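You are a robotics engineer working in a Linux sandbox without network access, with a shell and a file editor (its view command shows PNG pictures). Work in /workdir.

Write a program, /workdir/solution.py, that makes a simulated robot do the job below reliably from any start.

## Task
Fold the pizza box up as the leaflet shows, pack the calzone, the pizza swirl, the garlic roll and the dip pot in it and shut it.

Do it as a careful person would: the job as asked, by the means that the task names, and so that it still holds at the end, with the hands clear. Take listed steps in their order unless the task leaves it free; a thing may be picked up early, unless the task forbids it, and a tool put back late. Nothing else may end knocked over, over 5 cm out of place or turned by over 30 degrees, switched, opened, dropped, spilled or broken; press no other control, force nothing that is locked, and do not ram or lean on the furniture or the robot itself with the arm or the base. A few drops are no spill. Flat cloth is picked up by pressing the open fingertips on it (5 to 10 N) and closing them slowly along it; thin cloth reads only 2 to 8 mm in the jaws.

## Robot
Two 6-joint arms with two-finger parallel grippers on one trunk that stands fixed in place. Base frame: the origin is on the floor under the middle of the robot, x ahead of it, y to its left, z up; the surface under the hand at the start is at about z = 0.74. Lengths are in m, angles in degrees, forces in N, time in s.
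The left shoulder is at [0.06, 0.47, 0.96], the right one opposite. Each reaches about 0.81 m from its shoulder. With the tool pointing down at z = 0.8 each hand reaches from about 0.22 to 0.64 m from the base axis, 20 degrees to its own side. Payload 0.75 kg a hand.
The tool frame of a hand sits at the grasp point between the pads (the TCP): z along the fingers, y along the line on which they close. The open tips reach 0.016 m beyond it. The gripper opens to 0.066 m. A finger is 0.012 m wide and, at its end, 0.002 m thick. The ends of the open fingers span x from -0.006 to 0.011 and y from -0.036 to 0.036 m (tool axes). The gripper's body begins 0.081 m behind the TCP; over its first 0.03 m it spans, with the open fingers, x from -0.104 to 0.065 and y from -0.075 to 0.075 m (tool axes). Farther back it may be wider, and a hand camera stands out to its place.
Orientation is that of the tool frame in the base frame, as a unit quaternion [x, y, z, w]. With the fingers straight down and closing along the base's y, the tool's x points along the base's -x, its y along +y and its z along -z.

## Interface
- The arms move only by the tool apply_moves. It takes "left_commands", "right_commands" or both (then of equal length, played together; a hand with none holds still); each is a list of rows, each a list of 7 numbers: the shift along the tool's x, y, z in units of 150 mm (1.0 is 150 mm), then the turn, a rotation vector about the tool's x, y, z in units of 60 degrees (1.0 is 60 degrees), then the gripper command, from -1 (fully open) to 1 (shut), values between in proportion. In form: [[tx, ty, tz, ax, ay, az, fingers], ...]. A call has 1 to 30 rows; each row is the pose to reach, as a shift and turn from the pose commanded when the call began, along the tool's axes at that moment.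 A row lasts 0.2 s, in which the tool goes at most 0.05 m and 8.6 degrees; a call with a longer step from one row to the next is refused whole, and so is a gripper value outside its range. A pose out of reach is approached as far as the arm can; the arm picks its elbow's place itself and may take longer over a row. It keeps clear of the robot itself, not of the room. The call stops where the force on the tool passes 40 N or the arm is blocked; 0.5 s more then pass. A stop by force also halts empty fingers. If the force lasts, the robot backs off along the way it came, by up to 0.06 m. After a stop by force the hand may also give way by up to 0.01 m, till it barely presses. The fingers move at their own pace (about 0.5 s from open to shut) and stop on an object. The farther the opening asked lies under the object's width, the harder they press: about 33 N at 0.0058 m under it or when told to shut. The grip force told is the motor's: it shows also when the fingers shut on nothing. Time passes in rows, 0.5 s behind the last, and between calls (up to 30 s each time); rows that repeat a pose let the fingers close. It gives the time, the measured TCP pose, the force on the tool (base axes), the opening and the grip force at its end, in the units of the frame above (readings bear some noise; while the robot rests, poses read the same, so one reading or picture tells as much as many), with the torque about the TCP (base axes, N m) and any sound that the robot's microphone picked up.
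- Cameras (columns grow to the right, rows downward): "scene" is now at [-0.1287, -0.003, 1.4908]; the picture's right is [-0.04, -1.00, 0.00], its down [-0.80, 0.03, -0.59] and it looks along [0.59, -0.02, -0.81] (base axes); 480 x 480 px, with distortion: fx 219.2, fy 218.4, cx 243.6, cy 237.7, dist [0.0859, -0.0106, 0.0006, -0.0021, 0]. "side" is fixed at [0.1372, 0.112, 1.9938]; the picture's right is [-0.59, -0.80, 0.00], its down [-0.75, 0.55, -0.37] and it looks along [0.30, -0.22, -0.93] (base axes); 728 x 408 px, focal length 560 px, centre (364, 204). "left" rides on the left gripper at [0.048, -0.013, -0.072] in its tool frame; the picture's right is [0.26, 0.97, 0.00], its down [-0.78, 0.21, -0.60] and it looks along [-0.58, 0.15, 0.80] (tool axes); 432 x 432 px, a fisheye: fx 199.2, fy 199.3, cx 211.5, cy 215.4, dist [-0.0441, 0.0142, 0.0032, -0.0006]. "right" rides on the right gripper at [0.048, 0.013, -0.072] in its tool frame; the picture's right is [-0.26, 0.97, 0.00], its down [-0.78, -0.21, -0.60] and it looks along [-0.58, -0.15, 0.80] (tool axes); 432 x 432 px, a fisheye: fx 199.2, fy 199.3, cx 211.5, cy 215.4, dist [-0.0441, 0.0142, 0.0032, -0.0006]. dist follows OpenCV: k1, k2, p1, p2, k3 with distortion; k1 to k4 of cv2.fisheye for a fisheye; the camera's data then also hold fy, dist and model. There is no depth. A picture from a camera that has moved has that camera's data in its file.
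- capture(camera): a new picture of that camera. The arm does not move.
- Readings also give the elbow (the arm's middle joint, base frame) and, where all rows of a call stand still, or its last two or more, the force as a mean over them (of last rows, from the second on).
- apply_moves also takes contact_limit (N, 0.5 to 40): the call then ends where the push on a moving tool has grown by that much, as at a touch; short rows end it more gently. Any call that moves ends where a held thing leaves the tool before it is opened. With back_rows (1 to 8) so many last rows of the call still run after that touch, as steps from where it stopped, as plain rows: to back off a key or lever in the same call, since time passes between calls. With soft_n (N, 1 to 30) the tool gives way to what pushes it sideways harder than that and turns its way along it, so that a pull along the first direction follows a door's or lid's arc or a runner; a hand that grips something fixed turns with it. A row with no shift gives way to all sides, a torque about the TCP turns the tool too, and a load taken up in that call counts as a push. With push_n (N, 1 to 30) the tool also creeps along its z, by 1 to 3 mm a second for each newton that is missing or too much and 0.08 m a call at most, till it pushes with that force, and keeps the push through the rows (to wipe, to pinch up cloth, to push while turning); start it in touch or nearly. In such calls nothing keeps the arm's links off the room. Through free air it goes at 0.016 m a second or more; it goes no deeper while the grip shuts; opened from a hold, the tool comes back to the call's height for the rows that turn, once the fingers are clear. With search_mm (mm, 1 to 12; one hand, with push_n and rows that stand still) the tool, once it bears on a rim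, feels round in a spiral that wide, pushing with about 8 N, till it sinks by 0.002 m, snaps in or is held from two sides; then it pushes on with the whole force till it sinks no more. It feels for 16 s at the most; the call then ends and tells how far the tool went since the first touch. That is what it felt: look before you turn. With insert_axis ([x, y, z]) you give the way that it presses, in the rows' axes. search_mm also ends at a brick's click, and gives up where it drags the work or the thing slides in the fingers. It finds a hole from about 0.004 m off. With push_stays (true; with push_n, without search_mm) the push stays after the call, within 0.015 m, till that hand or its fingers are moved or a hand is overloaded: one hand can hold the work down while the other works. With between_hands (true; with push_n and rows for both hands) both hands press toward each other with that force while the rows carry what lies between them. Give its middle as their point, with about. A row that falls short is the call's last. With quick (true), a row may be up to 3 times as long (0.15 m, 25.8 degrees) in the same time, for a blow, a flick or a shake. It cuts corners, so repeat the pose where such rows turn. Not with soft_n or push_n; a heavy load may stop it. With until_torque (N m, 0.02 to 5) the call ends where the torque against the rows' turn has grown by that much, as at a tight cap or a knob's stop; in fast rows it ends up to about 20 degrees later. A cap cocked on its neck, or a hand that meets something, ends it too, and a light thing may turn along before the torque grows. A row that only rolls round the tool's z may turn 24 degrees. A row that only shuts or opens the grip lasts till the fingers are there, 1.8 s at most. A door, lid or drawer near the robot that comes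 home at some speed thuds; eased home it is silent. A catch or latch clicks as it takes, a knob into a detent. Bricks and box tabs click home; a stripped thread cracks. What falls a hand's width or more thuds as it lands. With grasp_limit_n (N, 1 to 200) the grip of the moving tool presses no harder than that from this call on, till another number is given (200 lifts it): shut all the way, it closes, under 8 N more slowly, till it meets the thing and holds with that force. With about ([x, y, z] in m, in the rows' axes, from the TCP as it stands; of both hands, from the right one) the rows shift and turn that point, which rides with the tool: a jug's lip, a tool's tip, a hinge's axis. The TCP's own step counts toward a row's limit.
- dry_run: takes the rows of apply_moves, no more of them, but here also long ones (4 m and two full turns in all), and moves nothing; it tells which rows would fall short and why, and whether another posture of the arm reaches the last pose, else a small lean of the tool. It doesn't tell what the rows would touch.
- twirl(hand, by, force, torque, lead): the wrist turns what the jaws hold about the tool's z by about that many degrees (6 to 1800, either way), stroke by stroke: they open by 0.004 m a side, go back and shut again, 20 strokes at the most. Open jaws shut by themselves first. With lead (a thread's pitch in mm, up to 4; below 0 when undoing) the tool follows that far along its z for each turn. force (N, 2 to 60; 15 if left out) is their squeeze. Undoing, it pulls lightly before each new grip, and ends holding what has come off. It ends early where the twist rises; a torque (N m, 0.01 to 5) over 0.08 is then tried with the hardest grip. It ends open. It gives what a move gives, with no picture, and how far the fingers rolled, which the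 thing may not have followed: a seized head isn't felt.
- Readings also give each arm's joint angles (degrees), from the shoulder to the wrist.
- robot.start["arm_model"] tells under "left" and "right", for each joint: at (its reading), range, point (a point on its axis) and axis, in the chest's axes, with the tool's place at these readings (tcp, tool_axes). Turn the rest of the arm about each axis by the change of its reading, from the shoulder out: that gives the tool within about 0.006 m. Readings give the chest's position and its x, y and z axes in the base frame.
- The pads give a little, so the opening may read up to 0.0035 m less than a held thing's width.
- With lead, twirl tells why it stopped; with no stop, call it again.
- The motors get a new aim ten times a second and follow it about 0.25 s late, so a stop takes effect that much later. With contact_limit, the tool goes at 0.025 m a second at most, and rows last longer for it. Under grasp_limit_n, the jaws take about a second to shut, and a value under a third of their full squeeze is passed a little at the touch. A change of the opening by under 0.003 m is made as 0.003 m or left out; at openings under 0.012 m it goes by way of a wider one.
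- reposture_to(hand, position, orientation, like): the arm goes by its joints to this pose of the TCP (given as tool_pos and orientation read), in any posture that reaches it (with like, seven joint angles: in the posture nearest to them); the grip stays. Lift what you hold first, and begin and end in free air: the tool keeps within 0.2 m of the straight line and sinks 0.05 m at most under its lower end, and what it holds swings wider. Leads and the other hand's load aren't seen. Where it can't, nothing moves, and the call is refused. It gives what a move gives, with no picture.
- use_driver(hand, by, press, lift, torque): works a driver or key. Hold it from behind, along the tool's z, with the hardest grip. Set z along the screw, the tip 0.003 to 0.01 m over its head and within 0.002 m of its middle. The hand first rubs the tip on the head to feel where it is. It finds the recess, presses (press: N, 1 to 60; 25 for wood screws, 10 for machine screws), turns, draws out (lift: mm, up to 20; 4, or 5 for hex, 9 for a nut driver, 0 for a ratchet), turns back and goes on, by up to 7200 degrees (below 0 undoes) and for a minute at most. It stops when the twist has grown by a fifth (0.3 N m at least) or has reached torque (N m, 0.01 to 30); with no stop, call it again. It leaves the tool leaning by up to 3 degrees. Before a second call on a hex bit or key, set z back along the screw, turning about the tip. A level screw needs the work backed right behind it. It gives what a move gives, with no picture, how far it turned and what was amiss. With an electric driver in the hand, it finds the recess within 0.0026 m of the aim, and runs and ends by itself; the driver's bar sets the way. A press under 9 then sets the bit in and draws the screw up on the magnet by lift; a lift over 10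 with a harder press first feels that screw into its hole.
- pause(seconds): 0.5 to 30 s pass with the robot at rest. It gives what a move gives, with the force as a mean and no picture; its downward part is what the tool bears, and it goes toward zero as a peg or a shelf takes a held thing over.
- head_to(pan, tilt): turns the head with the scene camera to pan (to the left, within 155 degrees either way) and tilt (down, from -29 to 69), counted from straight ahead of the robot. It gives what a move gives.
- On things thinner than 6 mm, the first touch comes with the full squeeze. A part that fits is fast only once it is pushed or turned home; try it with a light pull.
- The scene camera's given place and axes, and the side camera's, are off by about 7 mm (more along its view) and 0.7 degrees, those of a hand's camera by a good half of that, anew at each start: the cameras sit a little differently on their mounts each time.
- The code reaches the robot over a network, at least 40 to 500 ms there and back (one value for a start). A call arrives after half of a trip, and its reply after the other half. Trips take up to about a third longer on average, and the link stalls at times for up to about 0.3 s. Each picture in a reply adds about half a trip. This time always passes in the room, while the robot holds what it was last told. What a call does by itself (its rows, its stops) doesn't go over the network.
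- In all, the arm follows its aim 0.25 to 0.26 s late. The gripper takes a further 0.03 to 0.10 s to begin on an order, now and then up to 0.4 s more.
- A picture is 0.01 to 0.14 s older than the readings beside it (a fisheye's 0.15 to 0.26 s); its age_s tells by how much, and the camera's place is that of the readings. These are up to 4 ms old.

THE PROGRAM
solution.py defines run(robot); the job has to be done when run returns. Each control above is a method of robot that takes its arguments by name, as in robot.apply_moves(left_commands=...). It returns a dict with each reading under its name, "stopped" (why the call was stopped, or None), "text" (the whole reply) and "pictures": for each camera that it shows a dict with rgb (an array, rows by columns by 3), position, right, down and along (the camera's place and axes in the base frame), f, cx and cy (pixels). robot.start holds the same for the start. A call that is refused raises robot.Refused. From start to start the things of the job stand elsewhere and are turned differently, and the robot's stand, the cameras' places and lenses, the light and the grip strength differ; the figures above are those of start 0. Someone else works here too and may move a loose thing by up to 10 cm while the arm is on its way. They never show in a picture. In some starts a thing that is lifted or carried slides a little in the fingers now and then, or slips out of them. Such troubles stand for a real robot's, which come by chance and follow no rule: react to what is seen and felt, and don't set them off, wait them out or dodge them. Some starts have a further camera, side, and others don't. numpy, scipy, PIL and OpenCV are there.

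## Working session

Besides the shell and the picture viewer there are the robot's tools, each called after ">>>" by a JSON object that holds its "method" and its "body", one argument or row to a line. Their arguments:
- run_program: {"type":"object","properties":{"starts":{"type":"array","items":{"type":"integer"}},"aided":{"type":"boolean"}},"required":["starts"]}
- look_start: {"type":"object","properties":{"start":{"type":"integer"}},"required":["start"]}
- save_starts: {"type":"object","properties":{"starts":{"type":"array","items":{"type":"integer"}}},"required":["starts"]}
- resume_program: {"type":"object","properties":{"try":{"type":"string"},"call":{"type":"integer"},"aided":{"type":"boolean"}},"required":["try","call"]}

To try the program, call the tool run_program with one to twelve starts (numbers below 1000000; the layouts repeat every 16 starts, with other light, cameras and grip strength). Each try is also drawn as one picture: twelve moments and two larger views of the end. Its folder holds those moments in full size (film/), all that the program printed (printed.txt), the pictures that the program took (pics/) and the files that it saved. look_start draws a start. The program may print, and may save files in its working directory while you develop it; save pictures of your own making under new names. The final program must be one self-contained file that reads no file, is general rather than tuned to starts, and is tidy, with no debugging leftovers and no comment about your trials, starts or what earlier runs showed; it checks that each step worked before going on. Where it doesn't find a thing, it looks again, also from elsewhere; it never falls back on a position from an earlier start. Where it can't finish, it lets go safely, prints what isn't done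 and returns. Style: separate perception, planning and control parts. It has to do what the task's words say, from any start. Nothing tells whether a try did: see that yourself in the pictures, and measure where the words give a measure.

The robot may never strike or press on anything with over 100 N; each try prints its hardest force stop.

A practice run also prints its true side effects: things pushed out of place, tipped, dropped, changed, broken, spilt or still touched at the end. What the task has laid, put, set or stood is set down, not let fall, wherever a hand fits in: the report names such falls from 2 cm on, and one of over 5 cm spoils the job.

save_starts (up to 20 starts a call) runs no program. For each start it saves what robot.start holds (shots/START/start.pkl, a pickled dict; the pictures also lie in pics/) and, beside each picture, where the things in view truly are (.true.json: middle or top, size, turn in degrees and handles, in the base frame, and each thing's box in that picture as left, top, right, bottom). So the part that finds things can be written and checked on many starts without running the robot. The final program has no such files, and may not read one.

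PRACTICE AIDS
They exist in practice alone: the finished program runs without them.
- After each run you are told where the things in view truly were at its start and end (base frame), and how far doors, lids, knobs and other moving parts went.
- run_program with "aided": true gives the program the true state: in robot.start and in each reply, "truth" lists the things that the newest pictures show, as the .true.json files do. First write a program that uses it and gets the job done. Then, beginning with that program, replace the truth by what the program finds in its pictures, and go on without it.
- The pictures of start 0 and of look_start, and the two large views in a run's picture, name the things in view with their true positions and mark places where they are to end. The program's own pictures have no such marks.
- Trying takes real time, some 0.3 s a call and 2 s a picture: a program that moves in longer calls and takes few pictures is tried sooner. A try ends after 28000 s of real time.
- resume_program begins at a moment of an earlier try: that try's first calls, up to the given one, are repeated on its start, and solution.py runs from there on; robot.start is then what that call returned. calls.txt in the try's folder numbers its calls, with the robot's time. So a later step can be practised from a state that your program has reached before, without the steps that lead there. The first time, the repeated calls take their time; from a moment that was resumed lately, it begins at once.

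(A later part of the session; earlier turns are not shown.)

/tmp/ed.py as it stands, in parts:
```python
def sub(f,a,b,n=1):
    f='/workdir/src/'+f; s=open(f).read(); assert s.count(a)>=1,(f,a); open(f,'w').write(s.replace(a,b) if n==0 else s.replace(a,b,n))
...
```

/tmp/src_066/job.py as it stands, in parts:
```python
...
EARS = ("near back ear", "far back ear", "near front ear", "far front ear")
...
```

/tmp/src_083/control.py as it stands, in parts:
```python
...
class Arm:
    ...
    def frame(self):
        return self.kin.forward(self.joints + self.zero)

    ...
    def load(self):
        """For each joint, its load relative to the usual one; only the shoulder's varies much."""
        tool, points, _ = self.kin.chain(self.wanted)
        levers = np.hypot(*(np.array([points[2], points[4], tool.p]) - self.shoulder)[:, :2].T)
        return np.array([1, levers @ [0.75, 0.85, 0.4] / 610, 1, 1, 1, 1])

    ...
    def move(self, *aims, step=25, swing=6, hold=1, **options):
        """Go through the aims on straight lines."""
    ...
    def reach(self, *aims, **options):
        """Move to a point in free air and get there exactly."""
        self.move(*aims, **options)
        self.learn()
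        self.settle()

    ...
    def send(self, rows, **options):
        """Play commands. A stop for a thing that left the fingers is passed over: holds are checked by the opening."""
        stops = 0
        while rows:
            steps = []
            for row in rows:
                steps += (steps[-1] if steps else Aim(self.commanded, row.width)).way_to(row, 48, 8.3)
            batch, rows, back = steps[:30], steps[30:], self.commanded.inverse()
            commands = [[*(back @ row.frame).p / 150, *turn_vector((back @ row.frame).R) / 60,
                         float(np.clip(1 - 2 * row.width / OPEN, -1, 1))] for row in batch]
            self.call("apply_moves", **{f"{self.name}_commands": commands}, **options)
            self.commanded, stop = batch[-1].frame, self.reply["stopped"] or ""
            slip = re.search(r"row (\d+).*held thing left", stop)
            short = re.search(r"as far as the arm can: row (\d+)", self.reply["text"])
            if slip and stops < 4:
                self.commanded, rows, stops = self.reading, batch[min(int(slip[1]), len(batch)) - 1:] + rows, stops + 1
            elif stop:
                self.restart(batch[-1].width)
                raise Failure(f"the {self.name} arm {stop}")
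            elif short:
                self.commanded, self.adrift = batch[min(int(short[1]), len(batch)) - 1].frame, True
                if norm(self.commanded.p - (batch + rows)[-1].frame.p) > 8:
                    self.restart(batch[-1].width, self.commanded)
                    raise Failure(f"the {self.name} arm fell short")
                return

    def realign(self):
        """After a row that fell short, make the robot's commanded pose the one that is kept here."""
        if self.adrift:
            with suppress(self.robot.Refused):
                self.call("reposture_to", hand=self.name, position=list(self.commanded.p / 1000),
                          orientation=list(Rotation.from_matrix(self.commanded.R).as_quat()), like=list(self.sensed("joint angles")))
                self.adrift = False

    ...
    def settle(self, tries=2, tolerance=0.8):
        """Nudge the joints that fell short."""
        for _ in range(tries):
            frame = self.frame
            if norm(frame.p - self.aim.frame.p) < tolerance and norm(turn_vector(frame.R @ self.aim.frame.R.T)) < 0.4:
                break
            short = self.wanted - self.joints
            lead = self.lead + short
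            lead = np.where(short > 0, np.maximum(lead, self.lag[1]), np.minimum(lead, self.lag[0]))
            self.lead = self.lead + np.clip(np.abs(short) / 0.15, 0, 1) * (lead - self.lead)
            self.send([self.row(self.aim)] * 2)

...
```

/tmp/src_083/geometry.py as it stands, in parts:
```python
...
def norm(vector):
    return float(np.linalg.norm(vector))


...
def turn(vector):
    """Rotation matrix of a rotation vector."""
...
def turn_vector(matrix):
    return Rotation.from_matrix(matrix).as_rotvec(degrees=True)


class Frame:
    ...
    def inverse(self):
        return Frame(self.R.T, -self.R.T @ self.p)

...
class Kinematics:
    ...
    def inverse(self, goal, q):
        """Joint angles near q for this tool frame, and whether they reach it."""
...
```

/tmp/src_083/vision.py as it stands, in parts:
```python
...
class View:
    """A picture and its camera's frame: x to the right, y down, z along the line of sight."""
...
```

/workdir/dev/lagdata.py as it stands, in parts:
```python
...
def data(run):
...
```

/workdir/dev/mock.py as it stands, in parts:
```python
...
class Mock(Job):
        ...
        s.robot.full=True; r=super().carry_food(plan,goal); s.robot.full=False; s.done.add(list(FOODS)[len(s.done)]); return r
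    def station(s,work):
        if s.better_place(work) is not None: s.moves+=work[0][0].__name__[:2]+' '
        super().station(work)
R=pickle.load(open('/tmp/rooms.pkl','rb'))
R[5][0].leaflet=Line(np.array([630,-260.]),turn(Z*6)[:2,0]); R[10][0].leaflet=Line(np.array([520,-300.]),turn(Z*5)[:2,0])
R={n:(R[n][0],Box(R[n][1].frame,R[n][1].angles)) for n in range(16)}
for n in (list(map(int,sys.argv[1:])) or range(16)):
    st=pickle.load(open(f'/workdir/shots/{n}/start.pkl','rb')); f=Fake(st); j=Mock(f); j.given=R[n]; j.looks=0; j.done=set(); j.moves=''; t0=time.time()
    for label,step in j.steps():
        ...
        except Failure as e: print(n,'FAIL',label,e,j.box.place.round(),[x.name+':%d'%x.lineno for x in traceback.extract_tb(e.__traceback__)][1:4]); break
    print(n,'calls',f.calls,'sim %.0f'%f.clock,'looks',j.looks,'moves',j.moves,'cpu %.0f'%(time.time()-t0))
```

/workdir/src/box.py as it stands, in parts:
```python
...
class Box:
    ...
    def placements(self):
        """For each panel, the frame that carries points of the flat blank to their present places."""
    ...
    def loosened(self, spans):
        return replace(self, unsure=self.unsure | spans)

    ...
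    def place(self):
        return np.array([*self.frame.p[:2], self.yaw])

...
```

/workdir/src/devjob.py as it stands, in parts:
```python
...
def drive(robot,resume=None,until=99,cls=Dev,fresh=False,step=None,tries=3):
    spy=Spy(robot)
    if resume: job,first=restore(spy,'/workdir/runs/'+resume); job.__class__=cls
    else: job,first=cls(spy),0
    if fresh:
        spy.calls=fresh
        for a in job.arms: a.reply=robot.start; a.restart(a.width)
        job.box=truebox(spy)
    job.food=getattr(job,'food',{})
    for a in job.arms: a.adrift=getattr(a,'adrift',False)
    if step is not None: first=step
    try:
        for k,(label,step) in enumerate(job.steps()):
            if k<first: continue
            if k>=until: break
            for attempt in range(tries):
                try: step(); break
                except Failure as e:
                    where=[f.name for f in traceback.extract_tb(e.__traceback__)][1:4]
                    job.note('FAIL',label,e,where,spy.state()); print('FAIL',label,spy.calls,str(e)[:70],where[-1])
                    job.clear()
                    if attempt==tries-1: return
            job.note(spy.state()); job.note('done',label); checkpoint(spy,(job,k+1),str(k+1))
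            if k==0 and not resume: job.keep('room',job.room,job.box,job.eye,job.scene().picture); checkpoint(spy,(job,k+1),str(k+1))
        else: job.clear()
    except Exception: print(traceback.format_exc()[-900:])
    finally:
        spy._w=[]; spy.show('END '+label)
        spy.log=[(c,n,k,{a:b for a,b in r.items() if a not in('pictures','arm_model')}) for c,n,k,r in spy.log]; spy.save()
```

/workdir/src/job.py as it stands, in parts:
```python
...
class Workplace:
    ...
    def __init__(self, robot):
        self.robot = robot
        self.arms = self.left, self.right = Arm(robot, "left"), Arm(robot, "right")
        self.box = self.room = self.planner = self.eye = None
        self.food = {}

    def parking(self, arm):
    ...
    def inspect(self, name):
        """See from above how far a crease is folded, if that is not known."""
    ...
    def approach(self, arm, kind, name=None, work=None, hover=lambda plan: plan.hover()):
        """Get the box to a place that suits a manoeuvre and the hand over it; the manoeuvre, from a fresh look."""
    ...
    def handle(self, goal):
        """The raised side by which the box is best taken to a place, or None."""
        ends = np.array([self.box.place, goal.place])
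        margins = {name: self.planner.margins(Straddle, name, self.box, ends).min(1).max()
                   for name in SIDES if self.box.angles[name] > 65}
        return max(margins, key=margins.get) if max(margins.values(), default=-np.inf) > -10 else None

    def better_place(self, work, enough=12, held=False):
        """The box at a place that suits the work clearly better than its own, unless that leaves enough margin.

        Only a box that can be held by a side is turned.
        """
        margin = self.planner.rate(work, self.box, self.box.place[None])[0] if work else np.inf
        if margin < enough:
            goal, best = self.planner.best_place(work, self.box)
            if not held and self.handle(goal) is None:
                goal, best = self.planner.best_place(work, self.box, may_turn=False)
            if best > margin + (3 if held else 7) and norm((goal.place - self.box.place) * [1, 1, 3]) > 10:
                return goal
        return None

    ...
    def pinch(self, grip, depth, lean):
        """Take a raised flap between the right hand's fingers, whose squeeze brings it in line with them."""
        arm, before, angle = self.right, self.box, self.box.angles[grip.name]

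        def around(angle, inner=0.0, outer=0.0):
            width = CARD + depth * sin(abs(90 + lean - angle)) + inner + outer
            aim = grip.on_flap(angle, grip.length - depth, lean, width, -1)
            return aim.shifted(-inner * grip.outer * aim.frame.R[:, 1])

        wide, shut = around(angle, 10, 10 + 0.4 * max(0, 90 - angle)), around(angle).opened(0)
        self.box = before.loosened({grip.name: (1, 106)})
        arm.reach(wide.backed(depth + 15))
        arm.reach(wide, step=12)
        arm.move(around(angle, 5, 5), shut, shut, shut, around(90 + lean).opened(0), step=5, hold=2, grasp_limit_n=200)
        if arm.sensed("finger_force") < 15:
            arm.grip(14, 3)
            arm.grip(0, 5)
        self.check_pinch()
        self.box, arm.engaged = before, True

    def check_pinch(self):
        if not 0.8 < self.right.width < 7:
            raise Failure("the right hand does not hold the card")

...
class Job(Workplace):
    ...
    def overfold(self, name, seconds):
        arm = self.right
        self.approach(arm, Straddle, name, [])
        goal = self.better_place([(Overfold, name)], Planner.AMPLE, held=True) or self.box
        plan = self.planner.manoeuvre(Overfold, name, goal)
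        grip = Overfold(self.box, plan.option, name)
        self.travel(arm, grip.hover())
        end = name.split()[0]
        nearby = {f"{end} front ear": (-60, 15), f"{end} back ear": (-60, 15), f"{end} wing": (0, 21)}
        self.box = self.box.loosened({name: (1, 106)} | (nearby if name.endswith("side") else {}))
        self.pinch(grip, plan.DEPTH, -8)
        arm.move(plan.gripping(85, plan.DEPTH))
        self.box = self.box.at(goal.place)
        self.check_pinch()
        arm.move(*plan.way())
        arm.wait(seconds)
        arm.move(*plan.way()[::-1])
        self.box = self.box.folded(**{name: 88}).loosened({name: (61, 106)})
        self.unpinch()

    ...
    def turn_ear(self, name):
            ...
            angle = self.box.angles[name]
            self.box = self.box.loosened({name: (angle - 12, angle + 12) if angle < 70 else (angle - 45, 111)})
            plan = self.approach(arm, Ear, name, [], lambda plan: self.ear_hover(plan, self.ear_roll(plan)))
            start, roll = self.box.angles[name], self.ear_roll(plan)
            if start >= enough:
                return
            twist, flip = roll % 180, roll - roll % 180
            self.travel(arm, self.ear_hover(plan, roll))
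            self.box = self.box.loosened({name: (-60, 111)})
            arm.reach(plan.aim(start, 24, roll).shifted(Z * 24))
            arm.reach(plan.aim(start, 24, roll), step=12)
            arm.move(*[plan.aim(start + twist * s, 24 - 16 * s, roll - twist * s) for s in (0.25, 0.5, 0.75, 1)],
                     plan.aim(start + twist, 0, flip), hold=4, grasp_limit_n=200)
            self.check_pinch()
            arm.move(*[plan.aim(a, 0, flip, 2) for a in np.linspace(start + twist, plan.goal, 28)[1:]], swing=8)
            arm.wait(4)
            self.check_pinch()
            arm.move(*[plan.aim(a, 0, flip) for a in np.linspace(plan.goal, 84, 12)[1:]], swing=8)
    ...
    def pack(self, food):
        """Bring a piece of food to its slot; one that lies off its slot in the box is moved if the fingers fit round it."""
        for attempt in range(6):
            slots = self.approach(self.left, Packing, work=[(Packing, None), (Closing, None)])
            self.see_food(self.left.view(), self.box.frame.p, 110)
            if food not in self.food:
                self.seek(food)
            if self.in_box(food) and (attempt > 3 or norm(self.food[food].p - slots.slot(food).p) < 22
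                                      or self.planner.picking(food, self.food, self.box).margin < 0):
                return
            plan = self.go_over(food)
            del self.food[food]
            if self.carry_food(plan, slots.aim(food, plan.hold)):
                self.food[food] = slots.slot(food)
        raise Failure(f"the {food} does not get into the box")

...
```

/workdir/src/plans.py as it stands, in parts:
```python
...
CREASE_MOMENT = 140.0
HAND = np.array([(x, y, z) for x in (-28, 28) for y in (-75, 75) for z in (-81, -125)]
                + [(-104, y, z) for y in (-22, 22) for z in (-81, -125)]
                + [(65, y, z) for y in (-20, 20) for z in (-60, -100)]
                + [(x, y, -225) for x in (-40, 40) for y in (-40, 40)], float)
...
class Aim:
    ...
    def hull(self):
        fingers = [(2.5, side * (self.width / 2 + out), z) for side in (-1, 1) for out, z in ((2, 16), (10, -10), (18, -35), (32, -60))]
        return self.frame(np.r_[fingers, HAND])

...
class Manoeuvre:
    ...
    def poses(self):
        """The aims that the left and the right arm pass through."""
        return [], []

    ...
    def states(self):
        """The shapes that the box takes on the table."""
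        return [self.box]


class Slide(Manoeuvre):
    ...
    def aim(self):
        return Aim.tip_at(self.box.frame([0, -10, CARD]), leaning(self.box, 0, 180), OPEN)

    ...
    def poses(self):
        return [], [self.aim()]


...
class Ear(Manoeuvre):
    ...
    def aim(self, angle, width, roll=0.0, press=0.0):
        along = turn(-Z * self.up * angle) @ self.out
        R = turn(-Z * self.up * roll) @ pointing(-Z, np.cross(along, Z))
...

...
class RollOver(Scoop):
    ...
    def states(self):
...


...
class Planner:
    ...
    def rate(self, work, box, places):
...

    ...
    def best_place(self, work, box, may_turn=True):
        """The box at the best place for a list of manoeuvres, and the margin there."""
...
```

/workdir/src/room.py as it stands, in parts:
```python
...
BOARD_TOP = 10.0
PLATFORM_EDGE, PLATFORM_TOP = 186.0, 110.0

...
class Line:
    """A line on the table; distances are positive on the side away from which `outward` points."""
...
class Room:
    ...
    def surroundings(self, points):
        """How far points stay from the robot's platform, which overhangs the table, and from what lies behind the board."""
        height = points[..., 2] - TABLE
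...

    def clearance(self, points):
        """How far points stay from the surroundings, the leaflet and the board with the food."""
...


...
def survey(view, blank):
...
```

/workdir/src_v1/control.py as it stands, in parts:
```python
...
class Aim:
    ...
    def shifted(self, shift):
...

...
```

```bash
cd /workdir; cat > /tmp/e.py <<'E'
exec(open('/tmp/ed.py').read())
sub('job.py',"""            self.box = self.box.loosened({name: (-60, 111)})
            arm.reach(plan.aim(start, 24, roll).shifted(Z * 24))""","""            self.box = self.box.loosened({name: (-60, max(start + 6, 60))})
            arm.reach(plan.aim(start, 24, roll).shifted(Z * 24))""")
sub('job.py',"""            self.check_pinch()
            arm.move(*[plan.aim(a, 0, flip, 2) for""","""            self.check_pinch()
            self.box = self.box.loosened({name: (-60, 111)})
            arm.move(*[plan.aim(a, 0, flip, 2) for""")
sub('job.py',"""        self.food = {}
""","""        self.food, self.filled = {}, False
""")
sub('job.py',"""        Only a box that can be held by a side is turned.
        \"\"\"
        margin = self.planner.rate(work, self.box, self.box.place[None])[0] if work else np.inf
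        if margin < enough:
            goal, best = self.planner.best_place(work, self.box)
            if not held and self.handle(goal) is None:
""","""        A box that cannot be held by a side is not turned, nor moved at all once there is food in it.
        \"\"\"
        margin = self.planner.rate(work, self.box, self.box.place[None])[0] if work else np.inf
        if margin < enough - 15 * self.filled:
            goal, best = self.planner.best_place(work, self.box)
            if not held and self.handle(goal) is None:
                if self.filled:
                    return None
""")
sub('job.py',"""            del self.food[food]
""","""            del self.food[food]
            self.filled = True
""")
sub('control.py',"""            short = re.search(r"as far as the arm can: row (\\d+)", self.reply["text"])
""","""            short = self.short_row()
""")
sub('control.py',"""                self.commanded, self.adrift = batch[min(int(short[1]), len(batch)) - 1].frame, True
""","""                self.commanded, self.adrift = batch[min(short, len(batch)) - 1].frame, True
""")
sub('control.py',"""    def realign(self):""","""    def short_row(self):
        \"\"\"The number of the row that fell short in the last call, or None.\"\"\"
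        found = re.search(r"as far as the arm can: row (\\d+)", self.reply["text"])
        return found and int(found[1])

    def realign(self):""")
sub('control.py',"""            frame = self.frame
            if norm(frame.p - self.aim.frame.p) < tolerance and norm(turn_vector(frame.R @ self.aim.frame.R.T)) < 0.4:
                break
""","""            error = self.aim.frame.inverse() @ self.frame
            if self.short_row() or norm(error.p) < tolerance and norm(turn_vector(error.R)) < 0.4:
                break
""")
sub('devjob.py',"job.food=getattr(job,'food',{})","job.food=getattr(job,'food',{}); job.filled=getattr(job,'filled',False)")
E
python /tmp/e.py
cat > /tmp/mkrooms.py <<'E'
import sys; sys.path.insert(0,'/workdir/dev')
from data import *
R={}
for p in sorted(glob.glob('/workdir/runs/0[78]*/data.pkl')):
    run=p.split('/')[-2]; d=load(run,'room')
    if d: R[int(run.split('start')[1])%16]=d[0]
R={n:(survey(View(d[5],d[4]),d[3]),d[3]) for n,d in R.items()}
print(sorted(R)); pickle.dump(R,open('/tmp/rooms.pkl','wb'))
E
python /tmp/mkrooms.py
python - <<'E'
s=open('/workdir/dev/mock.py').read()
s=s.replace("R[5][0].leaflet=Line(np.array([630,-260.]),turn(Z*6)[:2,0]); R[10][0].leaflet=Line(np.array([520,-300.]),turn(Z*5)[:2,0])\n","")
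s=s.replace("""    def station(s,work):""","""    def approach(s,arm,kind,name=None,*a,**k):
        plan=super().approach(arm,kind,name,*a,**k)
        if not(kind in(Straddle,Handle,Slide)):
            hull=np.array([x.hull() for l in plan.poses() for x in l]); m=s.planner.rate([(kind,name)],s.box,s.box.place[None])[0]
            corners=np.vstack([frame(np.c_[PANELS[n].outline,np.zeros(len(PANELS[n].outline))]) for b in plan.states() for n,frame in b.placements().items()])
            if m<8: s.low[kind.__name__[:5]+' '+(name or'')]='%.0f(p%.0f h%.0f b%.0f)'%(m,s.room.surroundings(hull).min(),s.room.clearance(hull).min(),s.room.clearance(corners).min())
        return plan
    def station(s,work):""")
s=s.replace("j.moves='';","j.moves=''; j.low={};").replace("'cpu %.0f'%(time.time()-t0))","'cpu %.0f'%(time.time()-t0),'\\n    ',*['%s %s;'%x for x in j.low.items()])")
open('/workdir/dev/mock.py','w').write(s)
E
(python dev/mock.py 0 1 2 3 4 5 6 7 > /tmp/m1.txt 2>&1 &) ; python dev/mock.py 8 9 10 11 12 13 14 15 > /tmp/m2.txt 2>&1; sleep 15; cat /tmp/m1.txt /tmp/m2.txt
```

```text
[0, 1, 2, 3, 4, 5, 6, 7, 8, 9, 10, 11, 12, 13, 14, 15]
0 calls 794 sim 1757 looks 97 moves Pr Ea Ea Se Pr Le Pr Pr Li Pa  cpu 14 
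     RollO  2(p0 h0 b25);
1 calls 727 sim 1646 looks 92 moves Ea Pr Pr Li Pa  cpu 12 
    
2 calls 752 sim 1686 looks 94 moves Ea Ea Sc Pr Pr Li Pa  cpu 12 
    
3 calls 769 sim 1705 looks 95 moves Pr Ea Ea Sc Pr Pr Li Pa  cpu 15 
    
4 calls 770 sim 1718 looks 95 moves Pr Ea Ea Sc Pr Pr Li Pa  cpu 12 
    
5 calls 791 sim 1748 looks 97 moves Pr Ea Ea Sc Pr Le Pr Pr Li Pa  cpu 13 
    
6 calls 751 sim 1684 looks 94 moves Pr Ea Ea Sc Pr Li Pa  cpu 11 
    
7 calls 761 sim 1688 looks 94 moves Ea Pr Le Pr Pr Li Pa  cpu 12 
     RollO  7(p2 h2 b37);
8 calls 778 sim 1729 looks 96 moves Pr Ea Ea Sc Se Pr Pr Li Pa  cpu 19 
     Ear near back ear 5(p0 h0 b16); Ear far back ear 7(p68 h2 b16); RollO  6(p1 h1 b6);
9 calls 784 sim 1730 looks 96 moves Ea Ea Sc Pr Le Pr Pr Li Pa  cpu 13 
    
10 calls 795 sim 1760 looks 97 moves Pr Pr Ea Ea Sc Pr Pr Pr Li Pa  cpu 17 
     Ear near back ear 6(p15 h5 b4); Ear far back ear 5(p48 h0 b4); Ear near front ear 5(p0 h0 b4); RollO  -14(p-4 h-4 b13); Packi  6(p6 h6 b2); Closi  7(p14 h6 b2);
11 calls 792 sim 1765 looks 97 moves Pr Pr Ea Ea Sc Pr Le Pr Li Pa  cpu 16 
     Ear near back ear 8(p51 h28 b21); Ear far back ear 6(p130 h1 b21); Ear near front ear 5(p0 h0 b21); RollO  7(p2 h2 b16);
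12 calls 737 sim 1648 looks 93 moves Ea Ea Sc Pr Li Pa  cpu 14 
     RollO  1(p-1 h-1 b19);
13 calls 762 sim 1715 looks 95 moves Pr Ea Ea Sc Pr Pr Li Pa  cpu 17 
     Ear near back ear 5(p0 h0 b28); Ear near front ear 5(p0 h0 b28);
14 calls 758 sim 1686 looks 94 moves Ea Ea Sc Pr Pr Li Pa  cpu 11 
    
15 calls 784 sim 1739 looks 96 moves Pr Ea Ea Sc Ro Pr Pr Li Pa  cpu 16 
     Ear near back ear 8(p5 h5 b3); Ear far back ear 8(p54 h5 b3); Ear near front ear 8(p21 h5 b3); Scoop  4(p10 h3 b2); RollO  -5(p1 h1 b23);
```

```bash
cd /workdir; cat > /tmp/b2.py <<'E'
import pickle,sys
sys.path.insert(0,'/workdir/src')
from plans import *
np.set_printoptions(precision=0,suppress=True,linewidth=200)
D=pickle.load(open('/tmp/body.pkl','rb'))
def clr(f,w,prof,E,T):
    fingers=[(2.5,s*(w/2+o),z) for s in(-1,1) for o,z in prof]
    h=f(np.r_[fingers,HAND]); return np.maximum(h[:,0]-E,h[:,2]-TABLE-T).min()
old=((2,16),(10,-10),(18,-35),(32,-60)); new=((2,16),(10,-10),(18,-35),(25,-48),(32,-60))
D=[d for d in D if d[3].p[0]<300]
for prof,E,T in((old,186,110),(new,186,110),(new,190,110),(new,190,114),(new,192,112)):
    hit=np.array([(clr(d[3],max(d[4],d[7]),prof,E,T),d[6]) for d in D if d[5] and d[6]<17]); ok=np.array([clr(d[3],d[4],prof,E,T) for d in D if not d[5]])
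    print(len(prof),E,T,'hits',np.sort(hit[:,0])[-14:],'ok low',np.sort(ok)[:40:3])
E
python /tmp/b2.py
```

```text
4 186 110 hits [-9. -9. -9. -8. -6. -5. -4. -3. -3. -2. -2. -2. -0.  1.] ok low [-61. -48. -43. -41. -41. -32. -30. -25. -25. -25. -25. -24. -24. -24.]
5 186 110 hits [-9. -9. -9. -9. -8. -8. -7. -6. -5. -3. -2. -2. -2. -0.] ok low [-61. -52. -47. -45. -45. -32. -30. -25. -25. -25. -25. -24. -24. -24.]
5 190 110 hits [-12. -11. -11. -11. -11. -10. -10.  -9.  -9.  -6.  -6.  -3.  -3.  -3.] ok low [-65. -52. -49. -49. -48. -34. -32. -25. -25. -25. -25. -25. -25. -24.]
5 190 114 hits [-13. -13. -13. -13. -12. -12. -11. -10.  -9.  -7.  -6.  -6.  -6.  -4.] ok low [-65. -56. -51. -49. -49. -36. -34. -29. -29. -29. -29. -28. -28. -28.]
5 192 112 hits [-14. -13. -13. -13. -13. -12. -12. -11. -11.  -8.  -8.  -5.  -5.  -5.] ok low [-67. -54. -51. -51. -50. -36. -34. -27. -27. -27. -27. -27. -27. -26.]
```

```bash
cd /workdir; cat > /tmp/e.py <<'E'
exec(open('/tmp/ed.py').read())
sub('room.py',"186.0, 110.0","189.0, 110.0")
sub('plans.py',"""        fingers = [(2.5, side * (self.width / 2 + out), z) for side in (-1, 1) for out, z in ((2, 16), (10, -10), (18, -35), (32, -60))]
""","""        fingers = [(2.5, side * (self.width / 2 + out), z) for side in (-1, 1) for out, z in FINGER]
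""")
sub('plans.py',"""HAND = np.array(""","""FINGER = ((2, 16), (10, -10), (18, -35), (25, -48), (32, -60))
HAND = np.array(""")
E
python /tmp/e.py; (python dev/mock.py 0 7 8 11 > /tmp/m1.txt 2>&1 &) ; python dev/mock.py 10 12 13 15 > /tmp/m2.txt 2>&1; sleep 5; cat /tmp/m1.txt /tmp/m2.txt; cat dev/build.py; cat src/food.py
```

```text
0 calls 794 sim 1757 looks 97 moves Pr Ea Ea Se Pr Le Pr Pr Li Pa  cpu 14 
     RollO  2(p0 h0 b25);
7 calls 761 sim 1685 looks 94 moves Ea Pr Le Pr Pr Li Pa  cpu 14 
     RollO  7(p2 h2 b37);
8 calls 765 sim 1711 looks 95 moves Pr Ea Ea Sc Pr Pr Li Pa  cpu 21 
     Ear near back ear 5(p0 h0 b10); Ear far back ear 7(p62 h2 b10); RollO  5(p0 h0 b15);
11 calls 793 sim 1764 looks 97 moves Pr Pr Ea Ea Sc Pr Le Pr Li Pa  cpu 19 
     Ear near back ear 8(p48 h28 b21); Ear far back ear 6(p127 h1 b21); Ear near front ear 5(p0 h0 b21); RollO  7(p2 h2 b16);
10 calls 797 sim 1764 looks 97 moves Pr Pr Ea Ea Sc Pr Pr Pr Li Pa  cpu 20 
     Ear near back ear 6(p12 h5 b4); Ear far back ear 5(p48 h0 b4); Ear near front ear 5(p0 h0 b4); RollO  -14(p-4 h-4 b13); Packi  6(p3 h3 b2); Closi  7(p11 h6 b2);
12 calls 737 sim 1649 looks 93 moves Ea Ea Sc Pr Li Pa  cpu 17 
     RollO  1(p-1 h-1 b19);
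13 calls 760 sim 1715 looks 95 moves Pr Ea Ea Sc Pr Pr Li Pa  cpu 21 
     Ear near back ear 5(p0 h0 b29); Ear far back ear 6(p132 h1 b29); Ear near front ear 5(p0 h0 b29);
15 calls 784 sim 1738 looks 96 moves Pr Ea Ea Sc Ro Pr Pr Li Pa  cpu 20 
     Ear near back ear 7(p2 h2 b3); Ear far back ear 8(p54 h5 b3); Ear near front ear 8(p20 h5 b3); Scoop  4(p7 h3 b2); RollO  -6(p-2 h-2 b25);
import re,sys
parts=[]
for n in 'geometry box vision calib room food plans control job'.split():
    s=open(f'/workdir/src/{n}.py').read()
    s=re.sub(r'^from (geometry|box|vision|calib|room|food|plans|control) import \*\n+','',s,flags=re.M)
    parts.append(s.strip('\n'))
out=sys.argv[1] if len(sys.argv)>1 else '/workdir/solution.py'
open(out,'w').write('\n\n\n'.join(parts)+'\n'); print(out,sum(p.count('\n') for p in parts),'lines')
from room import *

# ---------------------------------------------------------------------------
# Perception: the food
# ---------------------------------------------------------------------------


def arc(radius, middle=0.0, span=360):
    """Points on a circle and their inward normals, as rows of four."""
    return np.array([(radius * cos(a), middle + radius * sin(a), -cos(a), -sin(a)) for a in range(3, span, 6)])


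@dataclass
class Food:
    """The outlines that bound a piece of food on its near and its far side, their heights, and the fit that finds it."""

    foot: np.ndarray
    foot_height: float
    top: np.ndarray
    top_height: float
    enough: float


HALF_MOON = np.r_[arc(41, -20, 180), [(x, -20, 0, 1) for x in range(-38, 39, 4)]]
FOODS = {"calzone": Food(HALF_MOON, 3, HALF_MOON, 7, 0.58), "pizza swirl": Food(arc(25), 3, arc(25), 17, 0.45),
         "garlic roll": Food(arc(23), 4, arc(23), 13, 0.44), "dip pot": Food(arc(19), 1, arc(23), 23, 0.55)}


class FoodMap:
    """How well each piece of food fits each place of one level in a picture; baked food has more tint than the board."""

    STEP, MARGIN = 1.25, 38

    def __init__(self, view, room, middle, reach, level):
        self.view, self.planes = view, {}
        axes = [centre + np.arange(-reach - 45, reach + 45, self.STEP) for centre in middle[:2]]
        self.grid = np.stack(np.meshgrid(*axes, [TABLE + level], indexing="ij"), -1)[:, :, 0]
        self.away = (self.grid - view.frame.p)[..., :2]
        red, green, blue = np.moveaxis(np.log(cv2.GaussianBlur(view.rgb, (0, 0), 0.5) + 10), -1, 0)
        tint = (red + green) / 2 - blue
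        self.images = {"tint": tint - np.percentile(tint[view.usable > 0], 20), "shade": view.shade}
        self.usable = np.maximum(view.usable, np.float32(red - green > 0.35))
        board = view.project(room.board_frame(np.stack(np.meshgrid(range(-150, 151, 10), range(-40, 41, 10), [0]), -1)[:, :, 0]))
        wood = View.at(self.images["tint"], board)[View.at(view.usable, board) > 0.99]
        wood = np.clip(np.percentile(wood, 60), 0.2, 0.6) if len(wood) > 30 else 0.4
        tops = view.project(self.grid + Z * 20)
        steep = np.linalg.norm(self.away, axis=2) < 1.5 * (view.frame.p[2] - TABLE - level)
        self.seen = steep & (View.at(self.usable, tops) > 0.99)
        red, green, tint = (View.at(image, tops) for image in (red, green, self.images["tint"]))
        warm = self.mean(np.clip((tint - 0.06) / 0.12, 0, 1), 18)
        spiral = np.clip(self.mean(self.marks(green - red) > 0.04, 19) * warm / 0.35, 0, 1)
        specks = np.clip(self.mean(np.minimum(self.marks(red), 0.08), 12) / 0.015, 0, 1)
        golden = np.clip((self.mean(tint, 14) / wood - 1.1) / 0.25, 0, 1)
        self.looks = dict(zip(FOODS, (golden * (1 - spiral), spiral, warm * specks * (1 - spiral), 1 - warm)))

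    def disc(self, radius):
        return cv2.getStructuringElement(cv2.MORPH_ELLIPSE, (1 + 2 * round(radius / self.STEP),) * 2)

    def mean(self, image, radius):
        return cv2.filter2D(np.float32(image), -1, self.disc(radius) / self.disc(radius).sum())

    def marks(self, image):
        """How far small spots and thin lines lie below their surroundings."""
        return cv2.morphologyEx(image, cv2.MORPH_BLACKHAT, self.disc(3.5))

    def slopes(self, image, height, side):
        """The direction in which a level plane of an image rises; side 1 keeps only near edges, -1 only far ones."""
        if (image, height, side) not in self.planes:
            pixels = self.view.project(self.grid + Z * height)
            plane = cv2.morphologyEx(View.at(self.images[image], pixels), cv2.MORPH_CLOSE, self.disc(2.5))
            slope = np.dstack(np.gradient(cv2.GaussianBlur(plane, (0, 0), 1.0)))
            kept = (View.at(self.usable, pixels) > 0.99) & (side * (slope * self.away).sum(-1) >= 0)
            self.planes[image, height, side] = slope * (kept / np.hypot(np.linalg.norm(slope, axis=2), 0.025))[..., None]
        return self.planes[image, height, side]

    def response(self, image, outline, height, yaw=0, side=0):
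        """For each place, the mean rise of an image into an outline."""
        slopes = self.slopes(image, height, side)
        R, kernel = turn(Z * yaw)[:2, :2], np.zeros((2 * self.MARGIN + 1, 2 * self.MARGIN + 1, 2), np.float32)
        np.add.at(kernel, tuple(np.rint(outline[:, :2] @ R.T / self.STEP + self.MARGIN).astype(int).T), outline[:, 2:] @ R.T)
        return sum(cv2.filter2D(np.float32(slopes[..., i]), -1, kernel[..., i]) for i in (0, 1)) / len(outline)

    def fit(self, name, yaw):
        food = FOODS[name]
        near, top = self.response("tint", food.foot, food.foot_height, yaw, 1), (food.top, food.top_height)
        if name == "dip pot":
            shape = (near + self.response("shade", *top) - self.response("tint", *top)) / 2
        elif name == "garlic roll":
            shape = near + np.maximum(self.response("tint", *top, yaw, -1), self.response("shade", *top) / 2)
        else:
            shape = near + self.response("tint", *top, yaw, -1)
        return shape * self.looks[name] * self.seen


def find_foods(view, room, middle, reach, known):
    """The frames of the pieces that a picture shows round a point; a piece is believed sooner where it was last."""
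    maps = [FoodMap(view, room, middle, reach, level) for level in (BOARD_TOP, CARD / 2)]
    on_board = room.on_board(maps[0].grid)
    grid = np.where(on_board[..., None], maps[0].grid, maps[1].grid)

    def within(point, radius):
        return np.linalg.norm((grid - point)[..., :2], axis=-1) < radius

    fits, free, found = {}, within(middle, reach), {}
    for name, food in FOODS.items():
        yaws = range(0, 360, 6) if name == "calzone" else [0]
        fits[name] = np.array([np.where(on_board, maps[0].fit(name, yaw), maps[1].fit(name, yaw)) for yaw in yaws]) - food.enough
        fits[name] += 0.2 * within(known[name].p, 15) if name in known else 0
    while fits:
        name = max(fits, key=lambda name: (fits[name] * free).max())
        fit = fits.pop(name) * free
        if fit.max() > 0:
            yaw, i, j = np.unravel_index(fit.argmax(), fit.shape)
            found[name] = Frame(turn(Z * 6 * yaw), grid[i, j])
            free &= ~within(grid[i, j], 38)
    return found
```

```bash
cd /workdir; cat > /tmp/e.py <<'E'
exec(open('/tmp/ed.py').read())
sub('job.py',"""        arm = self.right
        self.inspect(name)
        for enough in (76, 76, 70, 65):
            work = [(Ear, other) for other in (EARS[:3] if name in EARS[:3] else [name])]
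""","""        \"\"\"Turn an ear in, at a place that also suits the next ones as far as they can share one.\"\"\"
        arm, work = self.right, [(Ear, other) for other in EARS[EARS.index(name):3] or [name]]
        self.inspect(name)
        for enough in (76, 76, 70, 65):
""")
E
python /tmp/e.py; (python dev/mock.py 8 11 15 > /tmp/m1.txt 2>&1 &) ; python dev/mock.py 10 13 3 > /tmp/m2.txt 2>&1; sleep 5; cat /tmp/m1.txt /tmp/m2.txt; cp solution.py /tmp/devsolution.py; python dev/build.py; python -c "import solution"; sed -n 1,40p solution.py
```

```text
8 calls 765 sim 1711 looks 95 moves Pr Ea Ea Sc Pr Pr Li Pa  cpu 21 
     Ear near back ear 5(p0 h0 b10); Ear far back ear 7(p62 h2 b10); RollO  5(p0 h0 b15);
11 calls 793 sim 1764 looks 97 moves Pr Pr Ea Ea Sc Pr Le Pr Li Pa  cpu 17 
     Ear near back ear 8(p48 h28 b21); Ear far back ear 6(p127 h1 b21); Ear near front ear 5(p0 h0 b21); RollO  7(p2 h2 b16);
15 calls 784 sim 1738 looks 96 moves Pr Ea Ea Sc Ro Pr Pr Li Pa  cpu 17 
     Ear near back ear 7(p2 h2 b3); Ear far back ear 8(p54 h5 b3); Ear near front ear 8(p20 h5 b3); Scoop  4(p7 h3 b2); RollO  -6(p-2 h-2 b25);
10 calls 797 sim 1764 looks 97 moves Pr Pr Ea Ea Sc Pr Pr Pr Li Pa  cpu 19 
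     Ear near back ear 6(p12 h5 b4); Ear far back ear 5(p48 h0 b4); Ear near front ear 5(p0 h0 b4); RollO  -14(p-4 h-4 b13); Packi  6(p3 h3 b2); Closi  7(p11 h6 b2);
13 calls 760 sim 1715 looks 95 moves Pr Ea Ea Sc Pr Pr Li Pa  cpu 19 
     Ear near back ear 5(p0 h0 b29); Ear far back ear 6(p132 h1 b29); Ear near front ear 5(p0 h0 b29);
3 calls 769 sim 1709 looks 95 moves Pr Ea Ea Sc Pr Pr Li Pa  cpu 15 
    
/workdir/solution.py 2383 lines
import math
import re
from contextlib import suppress
from dataclasses import dataclass, field, replace
from functools import partial
from itertools import product

import cv2
import numpy as np
from scipy.ndimage import maximum_filter
from scipy.spatial import cKDTree
from scipy.spatial.transform import Rotation

# ---------------------------------------------------------------------------
# Geometry. Lengths are in millimetres, angles in degrees, forces in newtons.
# ---------------------------------------------------------------------------

X, Y, Z = np.eye(3)
TABLE = 740.0


class Failure(Exception):
    """A step that could not be completed."""


def sin(angle):
    return math.sin(math.radians(angle))


def cos(angle):
    return math.cos(math.radians(angle))


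def atan2(y, x):
    return math.degrees(math.atan2(y, x))


def norm(vector):
    return float(np.linalg.norm(vector))
```

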